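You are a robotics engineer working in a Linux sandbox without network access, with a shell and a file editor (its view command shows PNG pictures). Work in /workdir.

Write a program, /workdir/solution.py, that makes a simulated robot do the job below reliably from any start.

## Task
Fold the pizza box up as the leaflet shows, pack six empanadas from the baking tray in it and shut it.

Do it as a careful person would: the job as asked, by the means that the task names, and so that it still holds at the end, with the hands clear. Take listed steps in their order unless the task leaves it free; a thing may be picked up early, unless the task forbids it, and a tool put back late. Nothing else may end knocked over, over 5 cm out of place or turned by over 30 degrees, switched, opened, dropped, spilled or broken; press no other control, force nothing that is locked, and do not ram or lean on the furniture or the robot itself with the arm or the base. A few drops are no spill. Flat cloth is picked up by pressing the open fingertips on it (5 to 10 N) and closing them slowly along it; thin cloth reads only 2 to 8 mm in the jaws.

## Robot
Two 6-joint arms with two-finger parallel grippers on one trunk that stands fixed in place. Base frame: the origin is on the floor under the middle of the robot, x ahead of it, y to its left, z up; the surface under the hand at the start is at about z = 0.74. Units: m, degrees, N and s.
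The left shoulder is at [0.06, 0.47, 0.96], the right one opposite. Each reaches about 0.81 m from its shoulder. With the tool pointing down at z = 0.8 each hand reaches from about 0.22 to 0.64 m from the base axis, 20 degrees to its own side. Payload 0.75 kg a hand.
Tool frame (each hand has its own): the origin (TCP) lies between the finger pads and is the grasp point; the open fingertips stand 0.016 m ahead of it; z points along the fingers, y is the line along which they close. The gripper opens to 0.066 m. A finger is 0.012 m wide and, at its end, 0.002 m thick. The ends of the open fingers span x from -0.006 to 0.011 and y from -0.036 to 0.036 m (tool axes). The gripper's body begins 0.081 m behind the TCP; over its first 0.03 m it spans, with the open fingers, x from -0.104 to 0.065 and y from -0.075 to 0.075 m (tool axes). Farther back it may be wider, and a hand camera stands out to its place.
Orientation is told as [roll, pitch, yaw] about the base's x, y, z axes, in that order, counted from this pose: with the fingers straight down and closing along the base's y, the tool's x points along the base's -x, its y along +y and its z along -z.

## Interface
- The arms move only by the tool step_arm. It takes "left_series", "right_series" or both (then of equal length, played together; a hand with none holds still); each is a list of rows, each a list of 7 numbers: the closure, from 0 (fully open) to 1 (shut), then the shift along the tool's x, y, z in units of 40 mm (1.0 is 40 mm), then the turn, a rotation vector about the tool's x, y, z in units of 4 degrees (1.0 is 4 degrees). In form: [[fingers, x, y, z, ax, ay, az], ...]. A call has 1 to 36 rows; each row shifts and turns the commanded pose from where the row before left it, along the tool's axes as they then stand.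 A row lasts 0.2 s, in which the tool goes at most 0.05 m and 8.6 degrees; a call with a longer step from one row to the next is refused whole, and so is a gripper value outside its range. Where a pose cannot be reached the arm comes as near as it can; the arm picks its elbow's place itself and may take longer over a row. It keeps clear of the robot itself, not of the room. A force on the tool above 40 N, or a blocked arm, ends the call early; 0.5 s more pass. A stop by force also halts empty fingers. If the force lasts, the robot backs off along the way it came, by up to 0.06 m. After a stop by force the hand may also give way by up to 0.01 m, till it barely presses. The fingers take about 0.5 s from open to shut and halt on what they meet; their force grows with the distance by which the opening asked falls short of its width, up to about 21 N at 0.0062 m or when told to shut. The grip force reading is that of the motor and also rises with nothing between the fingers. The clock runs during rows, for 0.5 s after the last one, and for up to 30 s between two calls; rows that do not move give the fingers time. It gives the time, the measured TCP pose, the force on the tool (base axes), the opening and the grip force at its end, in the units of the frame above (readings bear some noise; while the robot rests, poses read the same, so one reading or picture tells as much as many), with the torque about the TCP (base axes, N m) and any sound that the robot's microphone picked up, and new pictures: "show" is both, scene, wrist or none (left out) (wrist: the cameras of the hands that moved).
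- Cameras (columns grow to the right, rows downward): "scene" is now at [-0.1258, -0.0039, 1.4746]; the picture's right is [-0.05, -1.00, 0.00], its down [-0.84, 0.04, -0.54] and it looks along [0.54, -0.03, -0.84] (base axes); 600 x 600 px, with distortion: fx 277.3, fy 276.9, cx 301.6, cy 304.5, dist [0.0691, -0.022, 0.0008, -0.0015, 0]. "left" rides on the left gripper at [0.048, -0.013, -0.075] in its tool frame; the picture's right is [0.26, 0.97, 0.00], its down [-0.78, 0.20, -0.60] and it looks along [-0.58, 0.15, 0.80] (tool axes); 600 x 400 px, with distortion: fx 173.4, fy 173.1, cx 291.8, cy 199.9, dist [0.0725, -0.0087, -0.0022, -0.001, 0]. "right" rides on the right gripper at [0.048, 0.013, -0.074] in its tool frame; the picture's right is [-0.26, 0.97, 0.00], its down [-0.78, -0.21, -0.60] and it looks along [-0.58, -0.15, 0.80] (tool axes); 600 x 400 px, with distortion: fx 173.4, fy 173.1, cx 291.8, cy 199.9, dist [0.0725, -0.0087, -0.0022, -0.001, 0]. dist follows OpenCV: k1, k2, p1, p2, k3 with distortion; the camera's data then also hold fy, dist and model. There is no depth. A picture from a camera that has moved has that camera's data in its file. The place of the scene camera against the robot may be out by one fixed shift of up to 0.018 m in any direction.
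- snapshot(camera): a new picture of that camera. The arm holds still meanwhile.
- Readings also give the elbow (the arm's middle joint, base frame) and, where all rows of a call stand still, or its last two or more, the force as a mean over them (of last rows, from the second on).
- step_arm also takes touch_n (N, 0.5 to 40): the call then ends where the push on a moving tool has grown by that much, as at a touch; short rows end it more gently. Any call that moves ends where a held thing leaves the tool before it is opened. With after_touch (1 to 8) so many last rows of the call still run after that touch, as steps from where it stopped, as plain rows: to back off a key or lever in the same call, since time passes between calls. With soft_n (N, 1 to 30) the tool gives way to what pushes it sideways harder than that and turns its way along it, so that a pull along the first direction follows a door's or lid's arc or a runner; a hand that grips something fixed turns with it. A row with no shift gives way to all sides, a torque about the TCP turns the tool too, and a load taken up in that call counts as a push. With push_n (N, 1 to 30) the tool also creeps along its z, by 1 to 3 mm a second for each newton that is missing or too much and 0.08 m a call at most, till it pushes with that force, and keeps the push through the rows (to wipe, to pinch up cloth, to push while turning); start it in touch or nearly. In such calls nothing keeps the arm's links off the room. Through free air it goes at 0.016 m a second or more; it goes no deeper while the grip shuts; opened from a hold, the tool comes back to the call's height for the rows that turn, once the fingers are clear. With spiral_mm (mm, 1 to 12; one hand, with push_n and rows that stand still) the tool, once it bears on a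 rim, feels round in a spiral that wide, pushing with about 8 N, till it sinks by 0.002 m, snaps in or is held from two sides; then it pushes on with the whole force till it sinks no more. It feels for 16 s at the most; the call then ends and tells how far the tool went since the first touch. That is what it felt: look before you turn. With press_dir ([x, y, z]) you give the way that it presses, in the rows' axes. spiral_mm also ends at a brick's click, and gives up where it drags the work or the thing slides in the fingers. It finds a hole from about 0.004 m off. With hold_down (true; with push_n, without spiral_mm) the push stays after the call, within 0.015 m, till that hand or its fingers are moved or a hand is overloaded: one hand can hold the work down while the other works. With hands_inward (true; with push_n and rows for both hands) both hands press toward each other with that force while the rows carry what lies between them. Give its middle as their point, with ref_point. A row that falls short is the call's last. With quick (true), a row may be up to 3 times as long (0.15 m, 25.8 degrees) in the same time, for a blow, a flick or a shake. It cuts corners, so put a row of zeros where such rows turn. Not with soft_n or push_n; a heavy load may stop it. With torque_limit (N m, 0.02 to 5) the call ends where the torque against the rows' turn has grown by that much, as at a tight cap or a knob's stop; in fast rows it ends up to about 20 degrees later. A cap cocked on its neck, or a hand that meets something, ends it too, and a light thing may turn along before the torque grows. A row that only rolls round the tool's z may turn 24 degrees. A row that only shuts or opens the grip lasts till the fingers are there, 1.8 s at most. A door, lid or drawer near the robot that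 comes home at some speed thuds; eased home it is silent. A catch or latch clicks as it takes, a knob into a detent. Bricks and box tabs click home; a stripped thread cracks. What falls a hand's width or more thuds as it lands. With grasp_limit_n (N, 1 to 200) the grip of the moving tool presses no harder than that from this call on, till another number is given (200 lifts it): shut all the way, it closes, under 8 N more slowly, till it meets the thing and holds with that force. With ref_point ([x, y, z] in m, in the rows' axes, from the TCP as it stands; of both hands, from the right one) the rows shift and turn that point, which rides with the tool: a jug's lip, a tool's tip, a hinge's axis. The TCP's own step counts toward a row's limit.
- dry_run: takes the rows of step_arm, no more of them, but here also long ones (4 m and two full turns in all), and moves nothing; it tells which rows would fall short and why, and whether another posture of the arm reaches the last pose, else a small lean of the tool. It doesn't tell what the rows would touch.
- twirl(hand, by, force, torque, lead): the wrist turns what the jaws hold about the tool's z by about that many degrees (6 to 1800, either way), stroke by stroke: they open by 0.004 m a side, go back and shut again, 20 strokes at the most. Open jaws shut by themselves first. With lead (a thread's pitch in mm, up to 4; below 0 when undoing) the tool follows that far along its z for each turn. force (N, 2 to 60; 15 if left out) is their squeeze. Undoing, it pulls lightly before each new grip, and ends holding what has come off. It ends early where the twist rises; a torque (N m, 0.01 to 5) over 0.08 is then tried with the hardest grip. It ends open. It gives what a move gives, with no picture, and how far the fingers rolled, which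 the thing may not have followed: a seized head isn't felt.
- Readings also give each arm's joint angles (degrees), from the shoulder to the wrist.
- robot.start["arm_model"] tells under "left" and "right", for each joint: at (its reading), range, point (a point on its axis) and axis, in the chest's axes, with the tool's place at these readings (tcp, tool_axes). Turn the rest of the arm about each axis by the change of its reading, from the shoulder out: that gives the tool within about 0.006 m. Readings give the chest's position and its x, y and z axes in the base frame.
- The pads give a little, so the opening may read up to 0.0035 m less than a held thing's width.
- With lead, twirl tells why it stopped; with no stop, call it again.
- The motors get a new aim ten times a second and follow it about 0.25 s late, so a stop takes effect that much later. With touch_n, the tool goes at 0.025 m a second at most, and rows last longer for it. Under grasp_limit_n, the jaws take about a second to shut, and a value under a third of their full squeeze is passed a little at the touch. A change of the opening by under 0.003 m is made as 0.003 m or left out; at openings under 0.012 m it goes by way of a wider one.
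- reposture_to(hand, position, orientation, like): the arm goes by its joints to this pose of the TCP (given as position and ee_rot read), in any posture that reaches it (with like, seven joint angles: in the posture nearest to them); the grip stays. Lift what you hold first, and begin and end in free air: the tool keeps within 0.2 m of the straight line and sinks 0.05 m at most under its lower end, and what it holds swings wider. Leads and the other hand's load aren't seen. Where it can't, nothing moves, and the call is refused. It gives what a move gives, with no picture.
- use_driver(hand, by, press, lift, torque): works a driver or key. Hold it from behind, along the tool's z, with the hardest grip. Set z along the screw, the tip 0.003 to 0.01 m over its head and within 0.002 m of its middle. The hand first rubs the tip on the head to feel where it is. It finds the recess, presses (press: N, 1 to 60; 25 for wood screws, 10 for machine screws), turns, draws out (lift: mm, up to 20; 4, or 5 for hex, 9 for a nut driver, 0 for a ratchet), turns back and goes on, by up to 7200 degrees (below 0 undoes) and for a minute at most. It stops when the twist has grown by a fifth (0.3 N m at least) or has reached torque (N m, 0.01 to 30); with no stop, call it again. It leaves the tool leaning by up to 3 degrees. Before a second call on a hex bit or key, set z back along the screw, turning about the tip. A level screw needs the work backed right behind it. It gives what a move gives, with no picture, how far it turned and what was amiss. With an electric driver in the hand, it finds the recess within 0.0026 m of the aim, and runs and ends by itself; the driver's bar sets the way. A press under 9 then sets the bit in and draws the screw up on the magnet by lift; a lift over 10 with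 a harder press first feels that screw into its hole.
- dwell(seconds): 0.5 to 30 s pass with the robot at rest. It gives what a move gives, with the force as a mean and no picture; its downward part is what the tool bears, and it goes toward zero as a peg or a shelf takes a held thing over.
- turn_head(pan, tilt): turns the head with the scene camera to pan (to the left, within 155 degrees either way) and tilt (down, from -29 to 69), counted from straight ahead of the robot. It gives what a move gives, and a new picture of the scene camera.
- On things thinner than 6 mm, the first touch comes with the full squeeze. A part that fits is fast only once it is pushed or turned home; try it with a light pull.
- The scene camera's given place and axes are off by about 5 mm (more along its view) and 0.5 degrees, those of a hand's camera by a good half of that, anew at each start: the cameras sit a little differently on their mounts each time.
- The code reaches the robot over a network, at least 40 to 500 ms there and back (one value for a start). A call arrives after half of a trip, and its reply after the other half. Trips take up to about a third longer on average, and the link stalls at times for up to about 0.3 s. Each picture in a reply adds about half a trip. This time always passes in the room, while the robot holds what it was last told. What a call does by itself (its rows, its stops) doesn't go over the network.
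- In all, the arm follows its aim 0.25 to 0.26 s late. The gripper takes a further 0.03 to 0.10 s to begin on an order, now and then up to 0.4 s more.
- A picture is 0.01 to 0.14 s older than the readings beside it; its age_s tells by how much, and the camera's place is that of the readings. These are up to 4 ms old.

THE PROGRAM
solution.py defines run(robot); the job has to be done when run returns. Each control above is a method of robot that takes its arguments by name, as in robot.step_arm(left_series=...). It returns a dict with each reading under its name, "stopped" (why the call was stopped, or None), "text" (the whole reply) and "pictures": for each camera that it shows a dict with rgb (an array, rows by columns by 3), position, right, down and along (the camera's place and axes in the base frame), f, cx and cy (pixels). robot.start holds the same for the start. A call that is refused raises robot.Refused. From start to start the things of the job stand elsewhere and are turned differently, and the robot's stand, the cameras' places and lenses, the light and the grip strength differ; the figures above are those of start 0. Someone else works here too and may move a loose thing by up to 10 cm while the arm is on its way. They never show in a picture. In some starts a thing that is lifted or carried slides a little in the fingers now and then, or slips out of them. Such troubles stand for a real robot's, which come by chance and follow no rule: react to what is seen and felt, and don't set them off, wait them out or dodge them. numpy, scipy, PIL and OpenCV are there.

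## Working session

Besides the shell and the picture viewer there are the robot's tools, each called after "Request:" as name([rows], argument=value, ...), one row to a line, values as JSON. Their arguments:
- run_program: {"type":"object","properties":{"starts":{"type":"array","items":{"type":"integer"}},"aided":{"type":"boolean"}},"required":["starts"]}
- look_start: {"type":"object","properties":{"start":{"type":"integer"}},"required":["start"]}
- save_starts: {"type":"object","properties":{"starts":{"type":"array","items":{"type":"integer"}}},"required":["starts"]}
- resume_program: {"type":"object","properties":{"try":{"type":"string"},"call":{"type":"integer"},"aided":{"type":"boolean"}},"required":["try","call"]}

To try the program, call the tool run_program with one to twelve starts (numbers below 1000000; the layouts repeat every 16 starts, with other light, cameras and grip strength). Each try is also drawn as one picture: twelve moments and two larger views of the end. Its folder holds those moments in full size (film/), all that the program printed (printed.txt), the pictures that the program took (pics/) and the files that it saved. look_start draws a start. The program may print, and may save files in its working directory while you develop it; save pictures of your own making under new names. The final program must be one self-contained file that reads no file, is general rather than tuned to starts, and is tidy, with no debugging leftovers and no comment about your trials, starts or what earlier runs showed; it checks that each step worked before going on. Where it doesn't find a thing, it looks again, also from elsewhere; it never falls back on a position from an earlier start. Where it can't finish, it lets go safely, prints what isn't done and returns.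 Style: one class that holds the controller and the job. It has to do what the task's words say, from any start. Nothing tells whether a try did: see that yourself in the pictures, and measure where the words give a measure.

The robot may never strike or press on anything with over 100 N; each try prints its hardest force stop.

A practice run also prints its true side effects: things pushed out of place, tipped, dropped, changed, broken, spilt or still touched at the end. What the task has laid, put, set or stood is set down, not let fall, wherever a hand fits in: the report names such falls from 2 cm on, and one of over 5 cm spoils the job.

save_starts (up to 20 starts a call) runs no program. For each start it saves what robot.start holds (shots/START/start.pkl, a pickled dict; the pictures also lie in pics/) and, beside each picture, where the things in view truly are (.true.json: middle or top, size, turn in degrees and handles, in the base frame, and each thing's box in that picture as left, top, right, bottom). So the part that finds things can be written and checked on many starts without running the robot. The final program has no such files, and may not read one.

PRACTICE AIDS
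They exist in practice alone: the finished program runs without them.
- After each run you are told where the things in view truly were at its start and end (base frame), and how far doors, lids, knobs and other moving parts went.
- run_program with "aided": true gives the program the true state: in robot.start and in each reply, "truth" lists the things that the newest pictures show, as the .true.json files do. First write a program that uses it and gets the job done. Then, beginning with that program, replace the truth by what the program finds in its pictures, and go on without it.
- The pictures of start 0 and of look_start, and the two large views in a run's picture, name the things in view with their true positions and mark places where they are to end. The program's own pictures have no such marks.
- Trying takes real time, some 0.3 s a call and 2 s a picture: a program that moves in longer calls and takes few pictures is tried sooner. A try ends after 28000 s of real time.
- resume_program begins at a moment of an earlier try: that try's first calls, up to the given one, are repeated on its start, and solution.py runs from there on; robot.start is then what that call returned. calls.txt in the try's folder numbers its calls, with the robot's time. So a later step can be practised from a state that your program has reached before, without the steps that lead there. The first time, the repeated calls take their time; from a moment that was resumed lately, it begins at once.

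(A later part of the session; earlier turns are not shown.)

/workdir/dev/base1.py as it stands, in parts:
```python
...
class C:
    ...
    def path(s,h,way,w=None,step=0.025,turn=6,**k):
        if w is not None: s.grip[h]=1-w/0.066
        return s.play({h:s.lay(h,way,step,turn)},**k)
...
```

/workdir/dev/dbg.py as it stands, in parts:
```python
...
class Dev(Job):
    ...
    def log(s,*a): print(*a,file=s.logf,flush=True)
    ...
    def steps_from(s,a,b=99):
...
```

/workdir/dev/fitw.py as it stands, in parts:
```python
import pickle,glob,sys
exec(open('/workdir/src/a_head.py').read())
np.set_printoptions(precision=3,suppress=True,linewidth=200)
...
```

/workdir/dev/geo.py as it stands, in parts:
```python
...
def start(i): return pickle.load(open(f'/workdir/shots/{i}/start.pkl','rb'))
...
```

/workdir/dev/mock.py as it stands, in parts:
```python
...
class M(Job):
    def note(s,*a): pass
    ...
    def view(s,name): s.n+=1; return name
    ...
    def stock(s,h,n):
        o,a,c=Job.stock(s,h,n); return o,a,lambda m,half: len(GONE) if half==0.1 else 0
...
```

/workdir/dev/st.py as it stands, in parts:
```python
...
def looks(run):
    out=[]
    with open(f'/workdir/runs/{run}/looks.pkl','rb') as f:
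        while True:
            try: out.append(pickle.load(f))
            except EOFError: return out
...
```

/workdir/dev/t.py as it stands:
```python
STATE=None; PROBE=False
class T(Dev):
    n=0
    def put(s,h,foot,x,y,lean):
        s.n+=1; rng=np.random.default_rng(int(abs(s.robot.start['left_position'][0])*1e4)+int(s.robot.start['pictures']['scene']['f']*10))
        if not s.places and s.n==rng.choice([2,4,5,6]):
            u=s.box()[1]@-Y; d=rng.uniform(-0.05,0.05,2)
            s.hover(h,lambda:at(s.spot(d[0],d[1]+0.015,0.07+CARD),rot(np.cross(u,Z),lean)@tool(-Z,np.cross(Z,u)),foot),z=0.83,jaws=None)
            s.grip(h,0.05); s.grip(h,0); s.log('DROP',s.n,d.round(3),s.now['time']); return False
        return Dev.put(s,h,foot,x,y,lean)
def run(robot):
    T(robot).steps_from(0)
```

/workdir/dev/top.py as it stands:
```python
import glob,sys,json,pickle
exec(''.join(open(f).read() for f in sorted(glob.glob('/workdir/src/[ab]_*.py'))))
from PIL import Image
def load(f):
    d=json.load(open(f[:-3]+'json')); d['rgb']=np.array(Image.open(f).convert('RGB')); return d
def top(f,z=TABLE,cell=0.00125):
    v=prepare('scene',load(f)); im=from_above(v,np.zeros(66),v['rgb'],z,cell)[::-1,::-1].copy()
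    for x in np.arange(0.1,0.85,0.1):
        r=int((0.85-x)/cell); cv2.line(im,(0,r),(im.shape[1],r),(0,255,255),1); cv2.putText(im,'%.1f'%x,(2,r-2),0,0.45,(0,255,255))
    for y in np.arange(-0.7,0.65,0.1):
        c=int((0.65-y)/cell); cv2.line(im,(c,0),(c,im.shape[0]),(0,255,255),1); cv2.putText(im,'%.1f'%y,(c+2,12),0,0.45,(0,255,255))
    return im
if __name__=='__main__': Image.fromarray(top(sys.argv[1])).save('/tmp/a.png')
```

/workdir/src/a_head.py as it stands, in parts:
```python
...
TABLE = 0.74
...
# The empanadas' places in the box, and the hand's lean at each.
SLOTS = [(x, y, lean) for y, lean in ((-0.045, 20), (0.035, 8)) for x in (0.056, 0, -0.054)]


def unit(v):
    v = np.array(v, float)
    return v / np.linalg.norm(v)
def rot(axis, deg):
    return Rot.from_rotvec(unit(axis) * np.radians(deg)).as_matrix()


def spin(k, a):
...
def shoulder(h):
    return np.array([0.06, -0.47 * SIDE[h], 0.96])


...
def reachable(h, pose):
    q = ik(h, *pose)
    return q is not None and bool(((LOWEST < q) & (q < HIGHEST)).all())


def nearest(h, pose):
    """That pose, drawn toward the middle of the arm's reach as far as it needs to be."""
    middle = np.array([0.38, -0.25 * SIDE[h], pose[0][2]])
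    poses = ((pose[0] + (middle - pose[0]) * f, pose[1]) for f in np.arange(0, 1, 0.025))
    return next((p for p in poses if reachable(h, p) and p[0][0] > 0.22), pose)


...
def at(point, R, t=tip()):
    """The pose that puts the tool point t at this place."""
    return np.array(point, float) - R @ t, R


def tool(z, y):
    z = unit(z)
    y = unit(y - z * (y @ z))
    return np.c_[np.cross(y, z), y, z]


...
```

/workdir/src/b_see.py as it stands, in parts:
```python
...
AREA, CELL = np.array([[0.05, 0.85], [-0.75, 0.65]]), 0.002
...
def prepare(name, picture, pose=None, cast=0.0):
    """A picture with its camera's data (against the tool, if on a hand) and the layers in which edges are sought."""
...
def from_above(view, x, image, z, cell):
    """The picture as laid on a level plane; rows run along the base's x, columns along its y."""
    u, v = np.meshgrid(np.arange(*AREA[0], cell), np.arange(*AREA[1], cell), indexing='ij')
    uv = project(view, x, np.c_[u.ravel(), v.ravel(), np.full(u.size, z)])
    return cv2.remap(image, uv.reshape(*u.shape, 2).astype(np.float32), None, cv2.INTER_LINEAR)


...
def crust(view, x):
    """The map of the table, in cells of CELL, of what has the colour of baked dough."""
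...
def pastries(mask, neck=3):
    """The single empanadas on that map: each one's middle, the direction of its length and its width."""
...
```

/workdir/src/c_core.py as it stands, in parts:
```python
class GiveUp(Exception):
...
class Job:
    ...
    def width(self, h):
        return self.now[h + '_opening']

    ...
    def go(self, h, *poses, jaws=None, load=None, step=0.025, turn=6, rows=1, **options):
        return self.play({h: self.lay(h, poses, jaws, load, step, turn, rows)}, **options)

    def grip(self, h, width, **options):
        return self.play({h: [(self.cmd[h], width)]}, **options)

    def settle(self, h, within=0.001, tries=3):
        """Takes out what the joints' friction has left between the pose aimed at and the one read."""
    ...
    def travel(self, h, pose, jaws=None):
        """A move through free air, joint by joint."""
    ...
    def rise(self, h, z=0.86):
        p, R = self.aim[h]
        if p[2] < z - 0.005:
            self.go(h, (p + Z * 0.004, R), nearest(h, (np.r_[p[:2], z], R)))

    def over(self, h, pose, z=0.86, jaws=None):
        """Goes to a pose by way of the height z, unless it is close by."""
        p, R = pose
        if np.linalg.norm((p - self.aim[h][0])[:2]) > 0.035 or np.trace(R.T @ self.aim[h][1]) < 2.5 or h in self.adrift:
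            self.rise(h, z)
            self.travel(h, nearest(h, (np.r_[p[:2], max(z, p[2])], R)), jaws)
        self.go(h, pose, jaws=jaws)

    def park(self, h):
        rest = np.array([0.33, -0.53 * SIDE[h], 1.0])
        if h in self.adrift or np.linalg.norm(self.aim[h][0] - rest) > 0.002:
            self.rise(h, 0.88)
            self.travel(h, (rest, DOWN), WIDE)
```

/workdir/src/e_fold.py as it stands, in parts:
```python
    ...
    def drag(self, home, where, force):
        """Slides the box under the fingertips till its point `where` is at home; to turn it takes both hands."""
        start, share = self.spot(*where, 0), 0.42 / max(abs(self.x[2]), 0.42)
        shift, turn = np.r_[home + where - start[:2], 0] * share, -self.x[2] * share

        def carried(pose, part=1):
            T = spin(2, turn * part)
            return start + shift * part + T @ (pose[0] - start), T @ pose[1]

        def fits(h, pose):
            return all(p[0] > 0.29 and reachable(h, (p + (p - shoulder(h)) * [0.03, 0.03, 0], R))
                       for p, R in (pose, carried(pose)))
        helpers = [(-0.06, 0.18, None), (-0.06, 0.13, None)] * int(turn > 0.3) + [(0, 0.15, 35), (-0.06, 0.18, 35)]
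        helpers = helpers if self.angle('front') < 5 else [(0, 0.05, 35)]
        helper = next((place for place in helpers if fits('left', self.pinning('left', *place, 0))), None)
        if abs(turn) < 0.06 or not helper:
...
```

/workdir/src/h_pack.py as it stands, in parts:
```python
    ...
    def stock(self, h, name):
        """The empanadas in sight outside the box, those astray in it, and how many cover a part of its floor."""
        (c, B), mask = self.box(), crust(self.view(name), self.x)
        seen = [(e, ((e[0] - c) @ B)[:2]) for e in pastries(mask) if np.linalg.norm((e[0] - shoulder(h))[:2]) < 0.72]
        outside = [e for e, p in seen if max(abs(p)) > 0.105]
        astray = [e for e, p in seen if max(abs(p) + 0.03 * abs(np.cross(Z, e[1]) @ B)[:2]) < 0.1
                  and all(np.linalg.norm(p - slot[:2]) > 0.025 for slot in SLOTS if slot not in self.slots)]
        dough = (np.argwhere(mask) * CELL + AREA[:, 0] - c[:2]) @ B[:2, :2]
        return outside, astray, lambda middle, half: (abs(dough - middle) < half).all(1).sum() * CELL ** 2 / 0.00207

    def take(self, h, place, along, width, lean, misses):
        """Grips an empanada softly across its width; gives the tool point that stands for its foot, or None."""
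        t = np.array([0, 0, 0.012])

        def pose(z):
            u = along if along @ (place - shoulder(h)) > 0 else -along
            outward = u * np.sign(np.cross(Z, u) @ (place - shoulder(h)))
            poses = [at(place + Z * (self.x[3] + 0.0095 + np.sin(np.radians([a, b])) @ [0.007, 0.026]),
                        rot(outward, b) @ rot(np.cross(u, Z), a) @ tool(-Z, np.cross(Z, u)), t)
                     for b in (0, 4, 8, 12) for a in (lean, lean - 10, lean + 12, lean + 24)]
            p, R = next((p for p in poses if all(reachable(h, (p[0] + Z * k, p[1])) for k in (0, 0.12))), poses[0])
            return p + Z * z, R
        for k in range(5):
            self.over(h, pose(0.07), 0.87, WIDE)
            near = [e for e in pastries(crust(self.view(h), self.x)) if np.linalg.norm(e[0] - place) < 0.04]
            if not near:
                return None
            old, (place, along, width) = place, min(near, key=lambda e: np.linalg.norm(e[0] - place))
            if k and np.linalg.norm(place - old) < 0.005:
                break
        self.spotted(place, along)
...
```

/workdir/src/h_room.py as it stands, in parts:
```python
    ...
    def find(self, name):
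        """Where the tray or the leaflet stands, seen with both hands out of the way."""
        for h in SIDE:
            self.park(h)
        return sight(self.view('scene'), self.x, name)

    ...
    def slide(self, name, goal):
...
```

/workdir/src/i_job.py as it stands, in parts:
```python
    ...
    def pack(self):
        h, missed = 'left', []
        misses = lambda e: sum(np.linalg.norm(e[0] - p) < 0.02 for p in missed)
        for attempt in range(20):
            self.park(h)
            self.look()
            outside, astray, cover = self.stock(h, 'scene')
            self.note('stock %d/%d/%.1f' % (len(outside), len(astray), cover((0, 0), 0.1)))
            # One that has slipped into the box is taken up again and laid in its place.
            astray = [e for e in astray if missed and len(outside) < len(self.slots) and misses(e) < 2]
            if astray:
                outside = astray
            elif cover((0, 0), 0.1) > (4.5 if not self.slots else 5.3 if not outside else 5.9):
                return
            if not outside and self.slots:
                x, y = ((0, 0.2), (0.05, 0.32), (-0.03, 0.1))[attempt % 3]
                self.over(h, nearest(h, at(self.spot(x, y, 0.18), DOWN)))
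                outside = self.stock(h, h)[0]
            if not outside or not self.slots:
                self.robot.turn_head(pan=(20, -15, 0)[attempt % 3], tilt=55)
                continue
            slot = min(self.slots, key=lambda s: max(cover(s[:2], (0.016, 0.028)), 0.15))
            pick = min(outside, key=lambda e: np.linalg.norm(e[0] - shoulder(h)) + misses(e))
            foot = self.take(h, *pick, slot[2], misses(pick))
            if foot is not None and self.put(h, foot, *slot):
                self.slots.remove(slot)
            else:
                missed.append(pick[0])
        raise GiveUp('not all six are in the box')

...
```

View /workdir/runs/098_start33/film.png

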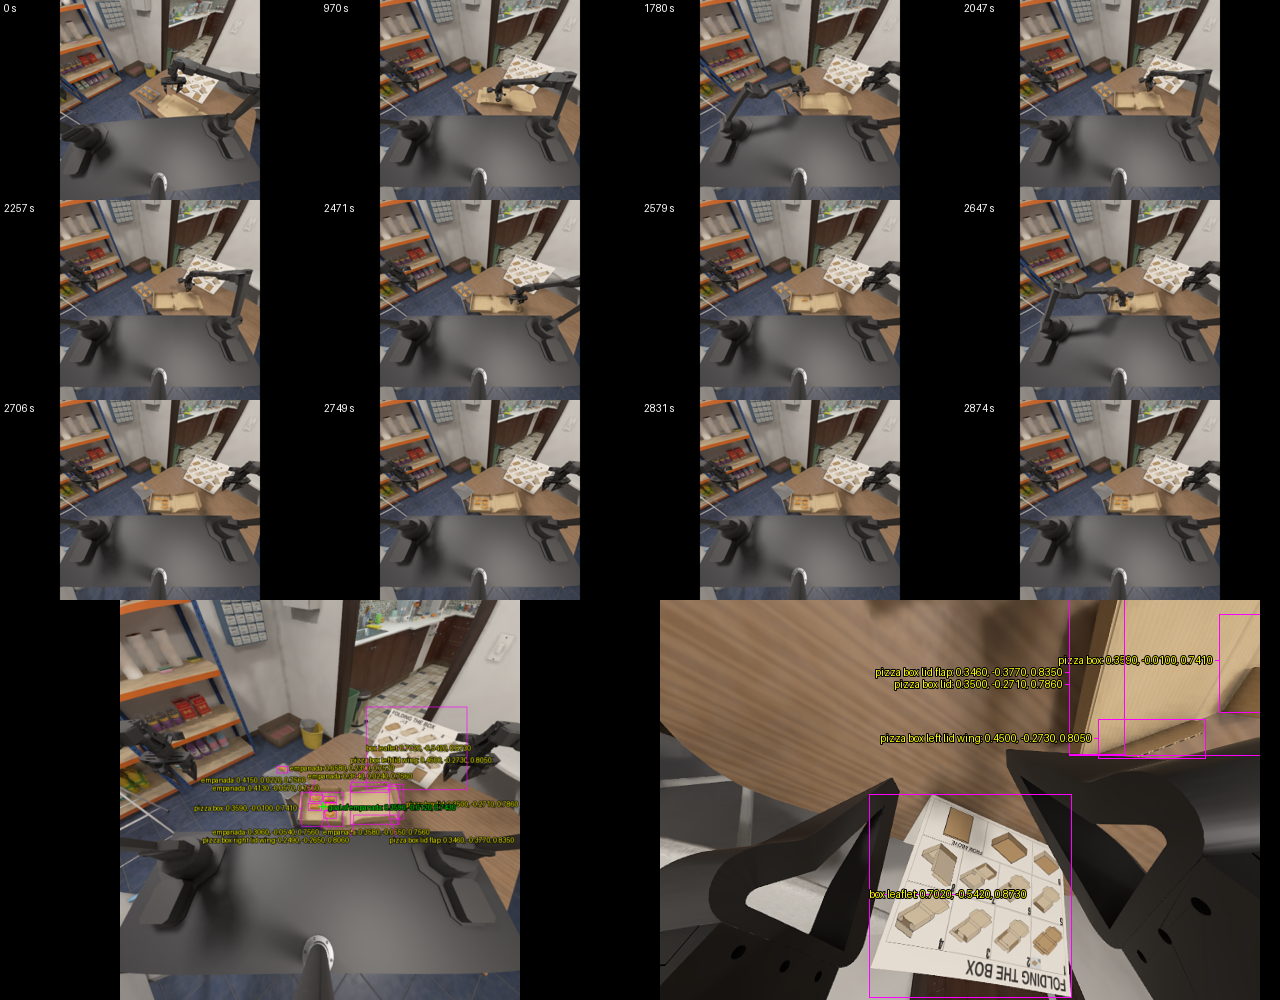

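```bash
cd /workdir; for s in 17 49 65 81 97; do echo "== $s"; sed -n '/^== 8 /,/^== 9 /p' runs/098_start$s/log.txt | grep -v "^L" | tail -n +11 | cut -c1-160;  sed -n '/^== 10 /,$p' runs/098_start$s/log.txt | cut -c1-120; done; for s in 100 103 112; do echo "== $s"; sed -n '/^DROP/,/^== 9 /p' runs/098_start$s/log.txt | head -9| cut -c1-160; done
```

```text
== 17
    set l tip (5 37 3) err (4 0 2) F (0 2 6) w36.8/0 g2
    got l tip (306 242 6) err (0 1 -4) F (16 -7 2) w36.5/0 g5 stock 2/0/5.0 emp(648 253) d(-2 7 1) W33
    set l tip (-52 37 6) err (3 0 1) F (-2 6 5) w36.5/0 g4
    stock 2/0/6.0
== 9 t=2208.0
== 10 t=2296.1
find tray t2296 [560. 225.  41.] ([0.561, 0.216, 0.746], 133.0, 0, 2290)
    tray l tip (218 219 3) err (1 -0 -0) F (6 -2 11) w0.0/0 g24 tray [0.56       0.225      0.71558499]
    slid l tip (216 100 4) err (6 6 0) F (-6 9 13) w0.0/0 g23
find tray t2323 [560. 105.  38.] ([0.561, 0.216, 0.746], 133.0, 0, 2290)
find leaflet t2323 [ 640. -475.  -42.] ([0.701, -0.544, 0.873], -135.0, 0, 2323) tray [0.56       0.105      0.66322512]
    leaflet r tip (202 -649 106) err (0 3 -1) F (4 -4 -1) w3.4/0 g21 leaflet [ 0.64       -0.475      -0.73303829]
    slid r tip (68 -521 108) err (-2 0 1) F (4 -6 -7) w3.6/0 g21
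find leaflet t2355 [ 505. -350.  -44.] ([0.569, -0.421, 0.873], -135.0, 0, 2355)
    leaflet [ 0.505      -0.35       -0.76794487]
== 11 t=2354.7
   
== 49
    set l tip (6 34 10) err (3 -1 2) F (0 -0 -1) w36.2/0 g6
    got l tip (294 254 8) err (0 -0 -1) F (-1 1 1) w36.2/0 g4 stock 1/0/5.1 emp(645 256) d(-4 9 -0) W31
    >>['slip']
    got l tip (303 252 12) err (2 -0 1) F (2 -0 1) w31.1/0 g12 stock 1/0/5.1 emp(652 255) d(-3 9 3) W35
    set l tip (-55 36 14) err (4 -1 4) F (-4 9 14) w33.6/0 g4
    stock 0/0/6.0
== 9 t=1604.3
== 10 t=1687.1
L73 t1692 l0.77 (352 2 0.0) e(-3 -0 1) top=95[90] inner=94[89] back=93[88] lid=88[93] flap=91[86] s+=96[90] fe+=84[90]
L74 t1703 l0.77 (353 -165 -0.2) e(-2 -0 -0) top=96[90] back=92[88] lid=89[93] flap=92[86] s+=97[90] fe+=85[90]
find tray t1710 [555. 225.  44.] ([0.561, 0.216, 0.746], 134.0, 0, 1703)
    tray l tip (200 393 3) err (1 -0 -0) F (9 -4 11) w0.0/0 g25 tray [0.555      0.225      0.76794487]
    slid l tip (196 273 4) err (1 4 0) F (-6 11 13) w0.0/0 g25
find tray t1734 [555. 100.  46.] ([0.561, 0.216, 0.746], 134.0, 0, 1703)
find leaflet t1734 [ 640. -475.  -44.] ([0.703, -0.545, 0.873], -135.0, 0, 1734) tray [0.555      0.1        0.80285146]
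    leaflet r tip (203 -477 108) err (1 -2 1) F (-6 5 3) w3.2/0 g32 leaflet [ 0.64       -0.475      -0.76794487]
    slid r tip (71 -359 107) err (-0 -2 1) F (1 -3 6) w3.4/0 g32
find leaflet t1766 [ 500. -350.  -40.] ([0.565, -0.416, 0.873], -131.0, 0, 1766)
    leaflet [ 0.5       -0.35      -0.6981317]
== 11 t=1765.5
   
== 65
    set l tip (0 37 5) err (0 -0 1) F (-4 7 7) w36.7/0 g3
    got l tip (292 273 6) err (-1 2 -4) F (-17 5 2) w36.7/0 g4 stock 1/0/4.6 emp(647 257) d(-4 8 2) W33
    set l tip (-50 36 6) err (3 0 1) F (3 -1 6) w36.9/0 g4
    stock 1/0/5.6
== 9 t=1867.9
== 10 t=1952.3
L79 t1958 l0.75 (347 -8 -1.1) e(-3 -0 1) top=96[91] inner=93[88] back=93[88] lid=88[93] s+=96[89] be+=95[89]
L80 t1968 l0.69 (347 -155 -0.3) e(-1 -1 1) top=97[91] inner=93[88] back=92[88] flap=91[86] s+=97[89] be+=95[89]
find tray t1975 [560. 230.  45.] ([0.564, 0.218, 0.746], 135.0, 0, 1968)
    tray l tip (210 390 4) err (1 -0 -0) F (7 -3 13) w0.0/0 g26 tray [0.56       0.23       0.78539816]
    slid l tip (203 264 4) err (3 4 1) F (-7 9 13) w0.0/0 g26
find tray t2000 [555.  95.  46.] ([0.564, 0.218, 0.746], 135.0, 0, 1968)
find leaflet t2000 [ 645. -480.  -40.] ([0.7, -0.545, 0.873], -135.0, 0, 2000) tray [0.555      0.095      0.80285146]
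    leaflet r tip (226 -495 110) err (0 -0 4) F (10 -10 0) w3.2/0 g20 leaflet [ 0.645     -0.48      -0.6981317]
    slid r tip (81 -363 109) err (1 -2 3) F (-6 3 8) w4.0/0 g22
find leaflet t2032 [ 510. -350.  -44.] ([0.572, -0.424, 0.873], -135.0, 0, 2032)
    leaflet [ 0.51       -0.35       -0.76794487]
== 11 t=2031.8
   
== 81
    >>['slip']
    got l tip (287 263 10) err (2 0 -0) F (-19 6 2) w34.5/0 g4 stock 2/0/4.1 emp(646 247) d(-4 7 -0) W31
    set l tip (-2 33 12) err (1 -3 4) F (-1 2 10) w34.8/0 g5
    got l tip (232 200 9) err (2 0 2) F (4 -2 -0) w36.1/0 g4 stock 1/0/5.2 emp(588 185) d(-2 6 -1) W33
    set l tip (-51 32 9) err (4 -2 1) F (6 -6 5) w36.7/0 g5
    stock 0/0/6.1
== 9 t=1683.1
== 10 t=1765.9
L75 t1771 l0.75 (349 -8 -2.0) e(-2 -1 1) top=95[90] inner=94[89] back=93[88] lid=89[94] s+=96[90] be+=96[89] w+=102[96]
L76 t1782 l0.58 (344 -156 -2.5) e(-0 -2 1) top=96[90] inner=94[89] flap=91[86] s+=97[90] be+=96[89] w+=102[96]
find tray t1788 [560. 215.  44.] ([0.561, 0.209, 0.746], 133.0, 0, 1782)
    tray l tip (199 383 3) err (1 -0 -1) F (9 -5 8) w0.0/0 g19 tray [0.56       0.215      0.76794487]
    slid l tip (200 271 4) err (2 3 0) F (-7 10 13) w0.0/0 g20
find tray t1813 [555. 105.  42.] ([0.561, 0.209, 0.746], 133.0, 0, 1782)
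find leaflet t1813 [ 645. -480.  -42.] ([0.7, -0.546, 0.873], -135.0, 0, 1813) tray [0.555      0.105      0.73303829]
    leaflet r tip (242 -482 110) err (0 0 4) F (-8 6 3) w3.4/0 g25 leaflet [ 0.645      -0.48       -0.73303829]
    slid r tip (95 -365 109) err (3 -4 3) F (4 -5 6) w3.5/0 g25
find leaflet t1843 [ 505. -355.  -43.] ([0.566, -0.426, 0.873], -134.0, 0, 1843)
    leaflet [ 0.505      -0.355      -0.75049158]
== 11 t=1843.3
   
== 97
    >>['slip']
    stock 4/0/4.1
    got l tip (281 277 11) err (-0 1 -0) F (-1 0 4) w34.8/0 g4 stock 2/0/4.0 emp(652 251) d(-2 10 1) W31
    >>['slip']
    got l tip (229 211 6) err (3 -0 -1) F (-2 0 1) w36.0/0 g9 stock 2/0/4.0 emp(593 188) d(-1 6 -1) W34
    set l tip (1 33 7) err (3 -1 2) F (9 -11 -3) w36.3/0 g4
    got l tip (281 277 11) err (2 -0 0) F (9 -4 1) w34.2/0 g4 stock 1/0/5.1 emp(650 252) d(-3 10 -0) W31
    >>['slip']
    got l tip (281 277 16) err (-2 2 -1) F (7 -3 0) w30.0/0 g3 stock 1/0/5.1 emp(653 251) d(-3 10 -0) W32
    >>['slip']
    got l tip (285 276 10) err (2 -1 -1) F (-2 1 2) w33.6/0 g5 stock 1/0/5.0 emp(653 252) d(-2 10 1) W32
    set l tip (-56 33 13) err (2 -3 4) F (-1 0 11) w35.4/0 g6
    stock 2/0/6.1
== 9 t=2419.5
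== 10 t=2506.9
L97 t2512 l0.69 (357 -14 -3.1) e(-2 -1 1) top=95[89] back=93[88] lid=88[94] flap=90[86] be+=95[89] w+=103[95]
L98 t2523 l0.60 (349 -163 -3.1) e(-1 -2 -0) top=96[89] inner=94[90] back=92[88] flap=91[86] s+=95[90] be+=95[89] w+=103[
find tray t2530 [560. 220.  42.] ([0.565, 0.212, 0.746], 132.0, 0, 2523)
    tray l tip (191 394 4) err (1 -1 -1) F (-10 5 15) w0.0/0 g21 tray [0.56       0.22       0.73303829]
    slid l tip (194 280 5) err (4 6 0) F (-6 10 13) w0.0/0 g21
find tray t2557 [560. 105.  42.] ([0.565, 0.212, 0.746], 132.0, 0, 2523)
find leaflet t2557 [ 645. -475.  -42.] ([0.702, -0.542, 0.873], -134.0, 0, 2557) tray [0.56       0.105      0.73303829]
    leaflet r tip (243 -467 104) err (2 1 -2) F (-7 5 4) w3.3/0 g28 leaflet [ 0.645      -0.475      -0.73303829]
    slid r tip (95 -356 105) err (2 -1 -1) F (6 -6 -0) w3.3/0 g28
find leaflet t2588 [ 505. -355.  -42.] ([0.568, -0.426, 0.873], -132.0, 0, 2588)
    leaflet [ 0.505      -0.355      -0.73303829]
== 11 t=2588.2
   
== 100
DROP 5 [0.016 0.022] 1653.2
L71 t1660 0.72 (349 -5 0.5) e(-4 0 1) top=99[91]
    got l tip (142 272 5) err (0 1 -1) F (2 -1 4) w36.3/0 g4 stock 1/0/5.1 emp(489 265) d(-1 4 -2) W32
L72 t1682 l0.67 (352 -3 0.6) e(-1 2 1) top=99[91] s-=86[90]
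    set l tip (-53 39 4) err (1 1 -0) F (-1 1 4) w36.6/0 g5
L73 t1696 0.77 (348 -5 0.6) e(-3 1 1) top=99[91] s-=86[90]
    stock 0/0/6.0
== 9 t=1696.1
== 103
DROP 4 [-0.019  0.017] 1185.1
L59 t1191 0.75 (350 -8 -0.8) e(-2 1 0) top=96[90] s+=94[90]
    got l tip (-22 38 4) err (-0 1 -3) F (1 -3 4) w35.6/0 g4 stock 2/1/4.1 emp(328 28) d(6 4 1) W36
L60 t1209 l0.67 (352 -6 -0.8) e(-1 2 0) top=96[90]
    set l tip (57 36 3) err (1 -1 1) F (-0 -2 3) w35.6/0 g4
L61 t1222 0.73 (350 -7 -0.8) e(-3 1 0) top=96[90]
    got l tip (143 288 4) err (-3 1 -3) F (4 -1 2) w36.2/0 g4 stock 2/0/4.2 emp(501 277) d(1 4 2) W37
L62 t1241 l0.68 (352 -7 -0.9) e(-0 1 0) top=96[90]
    set l tip (-1 40 3) err (-1 -0 1) F (-8 10 5) w36.0/0 g3
== 112
DROP 2 [-0.015 -0.027] 1719.8
L84 t1726 0.80 (354 -8 -2.3) e(-3 1 -0) top=96[89] inner=94[90] s+=95[89] fe-=85[90] w+=103[96]
    got l tip (-17 -2 5) err (-1 3 -2) F (-1 1 4) w34.7/0 g4 stock 4/1/2.0 emp(337 -12) d(7 6 -0) W34
L85 t1746 l0.72 (351 -6 -1.5) e(-1 2 -0) top=96[89] fe-=85[90] w+=103[96] w-=90[94]
    set l tip (1 -44 5) err (2 -3 1) F (-5 8 4) w34.6/0 g4
L86 t1761 0.77 (350 -9 -1.7) e(-3 2 0) top=96[89] s+=93[89] fe-=86[90] w+=103[96] w-=90[94]
    got l tip (136 340 7) err (2 -0 0) F (-5 2 2) w36.2/0 g4 stock 4/0/2.0 emp(495 328) d(4 -1 -12) W37
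L87 t1781 l0.67 (351 -7 -1.7) e(-2 4 0) top=96[89] flap=57[62] s+=93[89] w+=103[96] w-=90[94]
    set l tip (-51 -46 6) err (3 1 -0) F (3 -4 5) w36.3/0 g5
```

```bash
cd /workdir; sed -n '/^== 1 /,/^== 2 /p' runs/098_start33/log.txt | cut -c1-210
```

```text
== 1 t=359.5
L3 t365 r0.77 (409 -151 -2.5) e(-0 2 0) 
    dragged r tip (1 -80 4) err (-3 2 -0) F (2 7 7) w59.9/60 g0
L4 t383 r0.81 (410 -182 -4.0) e(-0 2 -0) 
    d13 2:-0/16/31,35 5:-1/17/30,34 9:-4/12/31,34 13:-4/10/30,34 18:-10/0/26,29
L5 t411 r0.75 (413 -183 -4.6) e(-0 3 0) s-=3[0]
    d11 2:0/17/32,36 5:-0/29/30,34 9:-9/0/26,29
L6 t434 r0.74 (417 -182 -4.5) e(-0 3 0) s-=4[1]
    d11 2:-0/14/32,36 5:-0/28/31,35 9:-6/12/26,29 13:-6/6/31,35 18:-9/0/26,29
L7 t463 r0.75 (423 -183 -5.0) e(-0 2 0) s-=2[1]
    hold l tip (3 152 2) err (1 -1 -1) F (0 -2 16) w0.0/0 g23
    dragged r tip (-32 -248 4) err (-2 -3 0) F (-4 0 1) w60.3/60 g0
    dragged l tip (-16 160 3) err (5 1 1) F (10 -7 -1) w0.0/0 g23
L8 t507 r0.78 (425 -181 -3.6) e(-1 2 0) 
    d13 2:-0/17/34,39 5:-1/17/30,35 9:-6/13/27,30 13:-6/6/28,31 18:-10/0/32,35
L9 t537 r0.75 (431 -181 -3.8) e(-0 3 0) s-=3[2]
    d12 2:0/17/34,38 5:-0/28/29,34 9:-5/9/26,30 13:-5/8/30,33 18:-5/6/31,35 24:-5/6/29,33 31:-5/3/32,36 38:-5/0/28,33
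L10 t570 r0.70 (445 -184 -5.3) e(0 3 1) s-=19[19]
    hold l tip (2 149 2) err (1 -1 -1) F (-4 5 17) w0.0/0 g22
    dragged r tip (-53 -248 4) err (-1 -1 -0) F (7 0 3) w60.3/60 g1
    dragged l tip (-42 158 2) err (3 3 0) F (5 -0 6) w0.0/0 g23
L11 t612 r0.71 (436 -184 -5.3) e(-0 2 1) 
    hold l tip (1 151 2) err (0 -0 -1) F (-11 13 20) w0.0/0 g22
    dragged r tip (-40 -249 4) err (1 -3 0) F (-0 -1 15) w59.6/60 g0
    dragged l tip (-34 159 2) err (3 2 1) F (6 -5 8) w0.0/0 g22
L12 t651 r0.71 (434 -182 -4.7) e(-0 3 0) 
    r2.4 77:-7/0/23,25
L13 t679 r0.59 (442 -186 -5.5) e(0 3 1) s-=35[33]
    hold l tip (1 152 2) err (0 -0 -1) F (9 -8 14) w0.0/0 g22
    dragged r tip (40 -196 4) err (1 -8 0) F (12 -6 8) w59.6/60 g0
    dragged l tip (-41 160 2) err (3 -0 1) F (4 -5 8) w0.0/0 g22
L14 t719 r0.62 (436 -182 -5.5) e(-1 3 0) 
    hold l tip (3 151 2) err (1 -0 -1) F (-10 10 21) w0.0/0 g20
    dragged r tip (-39 -249 4) err (0 -4 0) F (-2 -3 14) w59.2/60 g0
    dragged l tip (-33 159 2) err (4 3 1) F (8 -5 8) w0.0/0 g20
L15 t759 r0.64 (434 -180 -4.8) e(-0 2 0) 
    >>['slip'] r0.4 139:-5/25/9,9
L16 t799 r0.66 (441 -180 -5.3) e(-2 3 1) s-=84[81]
    hold l tip (3 153 1) err (0 -0 -1) F (-7 6 20) w0.0/0 g23
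    dragged r tip (38 -201 4) err (0 -4 0) F (10 -3 7) w59.6/60 g0
    dragged l tip (-35 158 2) err (6 3 1) F (3 2 16) w0.0/0 g22
L17 t843 r0.57 (434 -180 -5.4) e(-2 2 1) 
    hold l tip (3 152 2) err (-0 -0 -1) F (-10 9 19) w0.0/0 g23
    dragged r tip (47 -197 4) err (1 -5 0) F (-3 -6 14) w60.3/60 g1
    dragged l tip (-30 159 2) err (4 4 1) F (-0 4 16) w0.0/0 g23
L18 t885 r0.61 (432 -180 -5.1) e(-3 1 1) 
    hold l tip (1 150 2) err (1 -1 -1) F (2 -2 16) w0.0/0 g20
    dragged r tip (45 -196 4) err (0 -5 0) F (-3 -7 10) w60.3/60 g0
    dragged l tip (-28 159 2) err (6 5 0) F (-10 20 25) w0.0/0 g20
L19 t927 r0.65 (429 -180 -4.7) e(-2 2 1) 
    >>['slip'] r2.7/F23 r3.4/F27 r2.0 156:-1/12/29,33
L20 t970 r0.65 (445 -181 -6.9) e(-1 3 0) s-=86[86] fe-=-26[-8] be-=-27[-8]
L21 t978 r0.70 (444 -182 -7.0) e(-2 1 0) fe-=-26[-8] be-=-26[-8]
    hold l tip (3 152 2) err (1 -0 -1) F (-7 6 18) w0.0/0 g23
    dragged r tip (28 -197 4) err (-0 -5 0) F (9 -2 6) w60.3/60 g2
    dragged l tip (-52 160 3) err (9 7 1) F (4 5 17) w0.0/0 g23
L22 t1022 r0.69 (424 -182 -6.8) e(-2 1 0) fe-=-26[-8] be-=-26[-8]
    hold l tip (0 152 2) err (1 -0 -1) F (6 -7 13) w0.0/0 g21
    dragged r tip (47 -196 4) err (0 -9 -0) F (-13 -12 22) w58.5/60 g0
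    dragged l tip (-36 161 2) err (7 5 0) F (8 -0 9) w0.0/0 g21
L23 t1065 r0.71 (419 -180 -5.4) e(-2 1 1) fe-=-26[-8] be-=-26[-8]
    hold l tip (3 152 2) err (0 -0 -1) F (-8 9 19) w0.0/0 g21
    dragged r tip (50 -196 4) err (2 -9 0) F (7 -10 17) w59.6/60 g0
    dragged l tip (-27 159 2) err (4 4 0) F (-6 11 21) w0.0/0 g21
L24 t1108 r0.71 (416 -179 -4.4) e(-2 2 1) fe-=-26[-8] be-=-26[-8]
    hold l tip (2 153 2) err (0 -0 -1) F (-1 2 16) w0.0/0 g23
    dragged r tip (52 -199 3) err (1 -9 0) F (2 -10 34) w58.5/60 g0
    dragged l tip (-23 159 2) err (4 3 0) F (4 0 15) w0.0/0 g23
L25 t1151 r0.75 (415 -179 -4.2) e(-3 2 1) fe-=-26[-8] be-=-26[-8]
    hold l tip (2 151 2) err (0 -0 -1) F (-9 8 20) w0.0/0 g23
    dragged r tip (50 -198 4) err (0 0 0) F (-1 0 -0) w59.6/60 g0
    dragged l tip (-16 159 2) err (9 4 1) F (-0 7 21) w0.0/0 g23
L26 t1198 r0.71 (412 -179 -3.5) e(-1 1 1) fe-=-26[-8] be-=-26[-8]
    hold l tip (4 152 2) err (0 -0 -1) F (-11 10 20) w0.0/0 g23
    dragged r tip (49 -201 3) err (0 -5 -0) F (-14 -7 32) w58.5/60 g0
    dragged l tip (-14 158 1) err (4 3 -0) F (-9 14 29) w0.0/0 g23
L27 t1240 r0.72 (410 -178 -3.2) e(-2 1 1) fe-=-26[-8] be-=-26[-8]
    d16 2:-0/14/24,33 5:-3/12/24,32 9:-3/10/24,34 13:-8/0/26,32
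L28 t1266 r0.74 (404 -179 -2.7) e(-2 2 0) s+=-1[0] fe-=-26[-8] be-=-26[-8]
    >>['FORCE'] d8 2:-3/9/14,21 5:-3/8/16,21 9:-3/14/16,23 13:-3/13/18,25 18:-9/0/21,25
L29 t1299 r0.71 (383 -181 -2.0) e(-1 2 0) s+=1[2] fe-=-26[-8] be-=-26[-8]
    d16 2:-1/14/21,27 5:-1/14/22,30 9:-6/8/23,32 13:-6/7/26,33 18:-6/5/28,35 24:-6/6/24,32 31:-6/3/25,34 38:-6/0/24,31
L30 t1332 r0.69 (368 -184 -1.3) e(-3 3 1) s+=19[22] fe-=-26[-8] be-=-26[-8]
    >>['slip'] r1.6 74:-5/3/10,15
L31 t1366 r0.53 (365 -185 -1.6) e(-3 3 0) s+=40[43] fe-=-26[-8] be-=-26[-8]
    >>['slip'] r1.7 147:-4/0/16,18
L32 t1404 r0.65 (350 -189 0.1) e(-1 1 0) s+=77[75] fe-=-26[-8] be-=-26[-8]
    >>['slip'] >>['slip'] r2.1/F19 r1.6/F23 r1.7/F29 r1.6 157:-4/8/32,33 >>['slip']
L33 t1454 r0.66 (331 -192 1.6) e(-1 1 1) s+=85[85] fe+=-28[-8] fe-=-26[-8] be+=-28[-8] be-=-26[-8]
   
== 2 t=1453.8
```

```bash
cd /workdir; cat > /tmp/p.py <<'P'
import sys,json,pickle; sys.path.insert(0,'dev')
from top import *
ims=[]
for st in (17,33,49,65,81,97,146,100,103,106,109,112):
    d='runs/098_start%d'%st; S=json.load(open(d+'/states.json')); t0=S['8']['time']; t1=S.get('9',dict(time=9e9))['time']; cast=np.median(S['8']['casts']['scene'])
    f=open(d+'/looks.pkl','rb'); ph=[]; shown=False
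    while True:
        try: L=pickle.load(f)
        except EOFError: break
        if t0<L['time']<t1+1 and len(L['views'])==1:
            p=dict(L['views'][0]['pic']); p['rgb']=cv2.imdecode(p['rgb'],1); v=prepare('scene',p,None,cast); x=L['x']
            m=crust(v,x); E=pastries(m); T=np.array([t['centre'][:2] for t in L['views'][0]['truth'] if t['name']=='empanada'])
            bad=[e for e in E if np.linalg.norm(T-e[0][:2],axis=1).min()>0.03 and np.linalg.norm((e[0]-shoulder('left'))[:2])<0.72]
            ph+=[tuple(e[0][:2].round(2)) for e in bad]
            if bad and not shown and len(ims)<2:
                shown=True; im=from_above(v,x,v['rgb'],TABLE+0.015,CELL); im[cv2.morphologyEx(m,cv2.MORPH_GRADIENT,np.ones((2,2)))>0]=(0,255,0)
                for e in bad: cv2.circle(im,tuple(int(k) for k in ((e[0][:2]-AREA[:,0])/CELL)[::-1]),25,(255,0,0))
                ims.append(im[::-1,::-1])
    print(st,[(float(a),float(b)) for a,b in sorted(set(ph))])
Image.fromarray(np.vstack(ims)).save('/tmp/a.png')
P
python3 /tmp/p.py
```

```text
17 [(0.64, 0.64), (0.67, 0.61), (0.69, 0.59), (0.7, 0.58), (0.7, 0.59), (0.71, 0.57)]
33 []
49 []
65 [(0.63, 0.64), (0.64, 0.63), (0.68, 0.6), (0.69, 0.59), (0.75, 0.53), (0.78, 0.51)]
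81 []
97 [(0.64, 0.64), (0.75, 0.53)]
146 []
100 []
103 []
106 []
109 []
112 []
```

View /tmp/a.png

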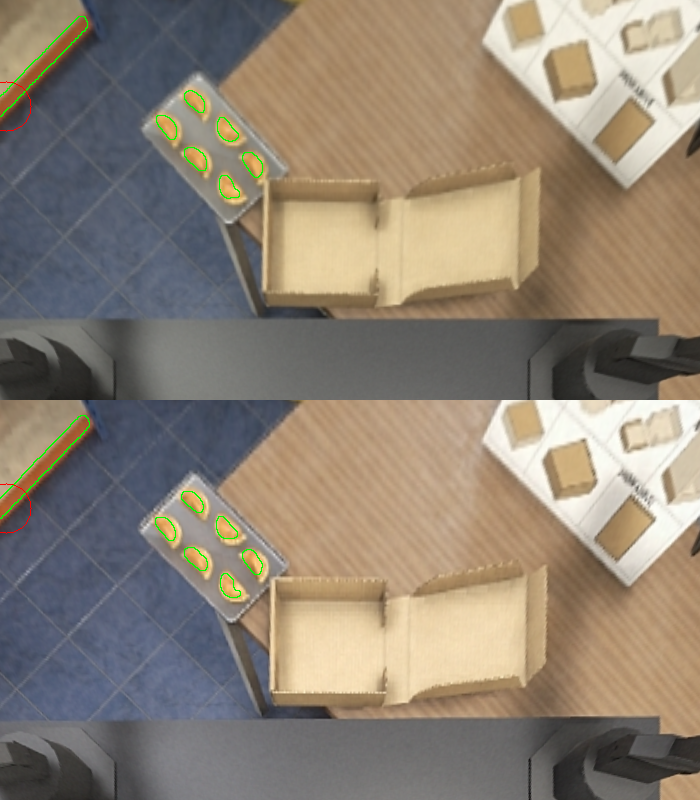

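```bash
cd /workdir; mkdir -p bak_098; cp src/*.py bak_098/; python3 - <<'P'
import sys; sys.path.insert(0,'dev'); from sub import sub
sub('a_head.py','''for x in (0.056, 0, -0.054)]
''','''for x in (0.056, 0, -0.054)]
# Ways to grip an empanada, the surest first: more lean along it, a twist against it, and a lean across it.
GRIPS = sorted(((a, twist, b) for a in (0, -10, 6, 12, 18, 24) for twist in (0, 8, 16, 24) for b in (0, 4, 8, 12, 16)),
               key=lambda grip: abs(grip[0]) + 0.7 * grip[1] + 5 * grip[2])
''')
sub('h_pack.py','''        outside = [e for e, p in seen if max(abs(p)) > 0.105]
''','''        outside = [e for e, p in seen if max(abs(p)) > 0.105 and np.linalg.norm(p) < 0.6]
''')
sub('h_pack.py','''        t = np.array([0, 0, 0.012])

        def pose(z):
            u = along if along @ (place - shoulder(h)) > 0 else -along
            outward = u * np.sign(np.cross(Z, u) @ (place - shoulder(h)))
            poses = [at(place + Z * (self.x[3] + 0.0095 + np.sin(np.radians([a, b])) @ [0.007, 0.026]),
                        rot(outward, b) @ rot(np.cross(u, Z), a) @ tool(-Z, np.cross(Z, u)), t)
                     for b in (0, 4, 8, 12) for a in (lean, lean - 10, lean + 12, lean + 24)]
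            p, R = next((p for p in poses if all(reachable(h, (p[0] + Z * k, p[1])) for k in (0, 0.12))), poses[0])
            return p + Z * z, R
''','''        def pose(z):
            out = place - shoulder(h)
            length = along if along @ out > 0 else -along
            side = 1 if np.cross(Z, length) @ out > 0 else -1
            for more, twist, b in GRIPS:
                u, a = rot(Z, side * twist) @ length, lean + more
                p, R = at(place + Z * (self.x[3] + 0.0095 + np.sin(np.radians([a, b])) @ [0.007, 0.026]),
                          rot(u, side * b) @ rot(np.cross(u, Z), a) @ tool(-Z, np.cross(Z, u)), Z * 0.012)
                if reachable(h, (p, R)) and reachable(h, (p + Z * 0.12, R)):
                    self.note('g%d/%d/%d' % (a, twist, b) if z == 0.035 else '')
                    return p + Z * z, R
            raise GiveUp('an empanada is out of reach')
''')
sub('i_job.py','''            pick = min(outside, key=lambda e: np.linalg.norm(e[0] - shoulder(h)) + misses(e))
''','''            # The nearest comes first, but for one so far off that it needs the lean of the first places.
            pick = min(outside, key=lambda e: np.linalg.norm((e[0] - shoulder(h))[:2]) % 0.595 + misses(e))
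''')
sub('e_fold.py','''        shift, turn = np.r_[home + where - start[:2], 0] * share, -self.x[2] * share

        def carried(pose, part=1):
            T = spin(2, turn * part)
''','''        shift, turn = np.r_[home + where - start[:2], 0] * share, -self.x[2] * share

        def carried(pose, part=1):
            T = spin(2, (turn + 0.04 * np.sign(turn)) * part)
''')
open('dev/t.py','w').write('''STATE=None; PROBE=False
def run(robot):
    s=Dev(robot); s.steps_from(0,0)
    try:
        place=s.find('tray'); s.slide('tray',place+Y*0.125); h='left'
        for k in range(7):
            s.park(h); outside=s.stock(h,'scene')[0]
            pick=sorted(outside,key=lambda e:-np.linalg.norm((e[0]-shoulder(h))[:2]))[int(k==6)]
            T=lambda:min((t for t in s.now['truth'] if t['name']=='empanada'),key=lambda t:np.linalg.norm(t['centre'][:2]-pick[0][:2]))
            t0=T(); foot=s.take(h,*pick,20 if k!=3 else 8,0)
            if foot is None: s.log('lost',*s.buf); s.buf=[]; continue
            p,R=s.taken[1]; s.travel(h,nearest(h,(p+[-0.1,-0.05,0.1],R))); s.view(h); t1=T() if 0 else max((t for t in s.now['truth'] if t['name']=='empanada'),key=lambda t:t['centre'][2])
            # set it down as it lay
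            back=(t0['yaw']-t1['yaw']+90)%180-90
            s.log('   held',t0['centre'],t0['yaw'],'->',t1['yaw'],t1.get('tilt'),'w%.1f'%(s.width(h)*1000),*s.buf); s.buf=[]
            s.over(h,(p+Z*0.03,R),0.84); s.go(h,(p,R),step=0.008); s.settle(h,tries=1); s.grip(h,s.width(h)+0.013); s.rise(h,0.84)
    except Exception as e:
        import traceback; s.log('ERROR',traceback.format_exc()[-900:]); return
''')
P
python3 dev/mock.py 1 0 10 4; ./mk.sh dev/t.py
```

```text
leaflet [ 0.628 -0.48  -0.768]
tray [0.557 0.22  0.82 ]
tray [0.557 0.095 0.82 ]
leaflet [ 0.499 -0.356 -0.768]
1 calls 903 rows 4452 pics 216 {'right': 18, 'left': 19, 'scene': 4}
   survey>travel left deck [0.224 0.023 0.838]
   make_room>slide>slide_leaflet>slide_leaflet>g>grip right leaflet [ 0.537 -0.658  0.869] 9.0
   make_room>slide>slide_leaflet>slide_leaflet right leaflet [ 0.528 -0.671  0.874] 9.0
   front_ears>sweep near 0.168
   put_back>slide>slide_leaflet>slide_leaflet right leaflet [ 0.545 -0.695  0.876] 9.0
0 calls 795 rows 3436 pics 178 {'right': 10, 'left': 10, 'scene': 2}
   front_ears>sweep near 0.168
10 calls 812 rows 3471 pics 180 {'right': 10, 'left': 10, 'scene': 2}
   survey>travel left deck [0.224 0.023 0.838]
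   front_ears>sweep near 0.168
4 calls 795 rows 3410 pics 178 {'right': 10, 'left': 10, 'scene': 2}
   front_ears>sweep near 0.168
```

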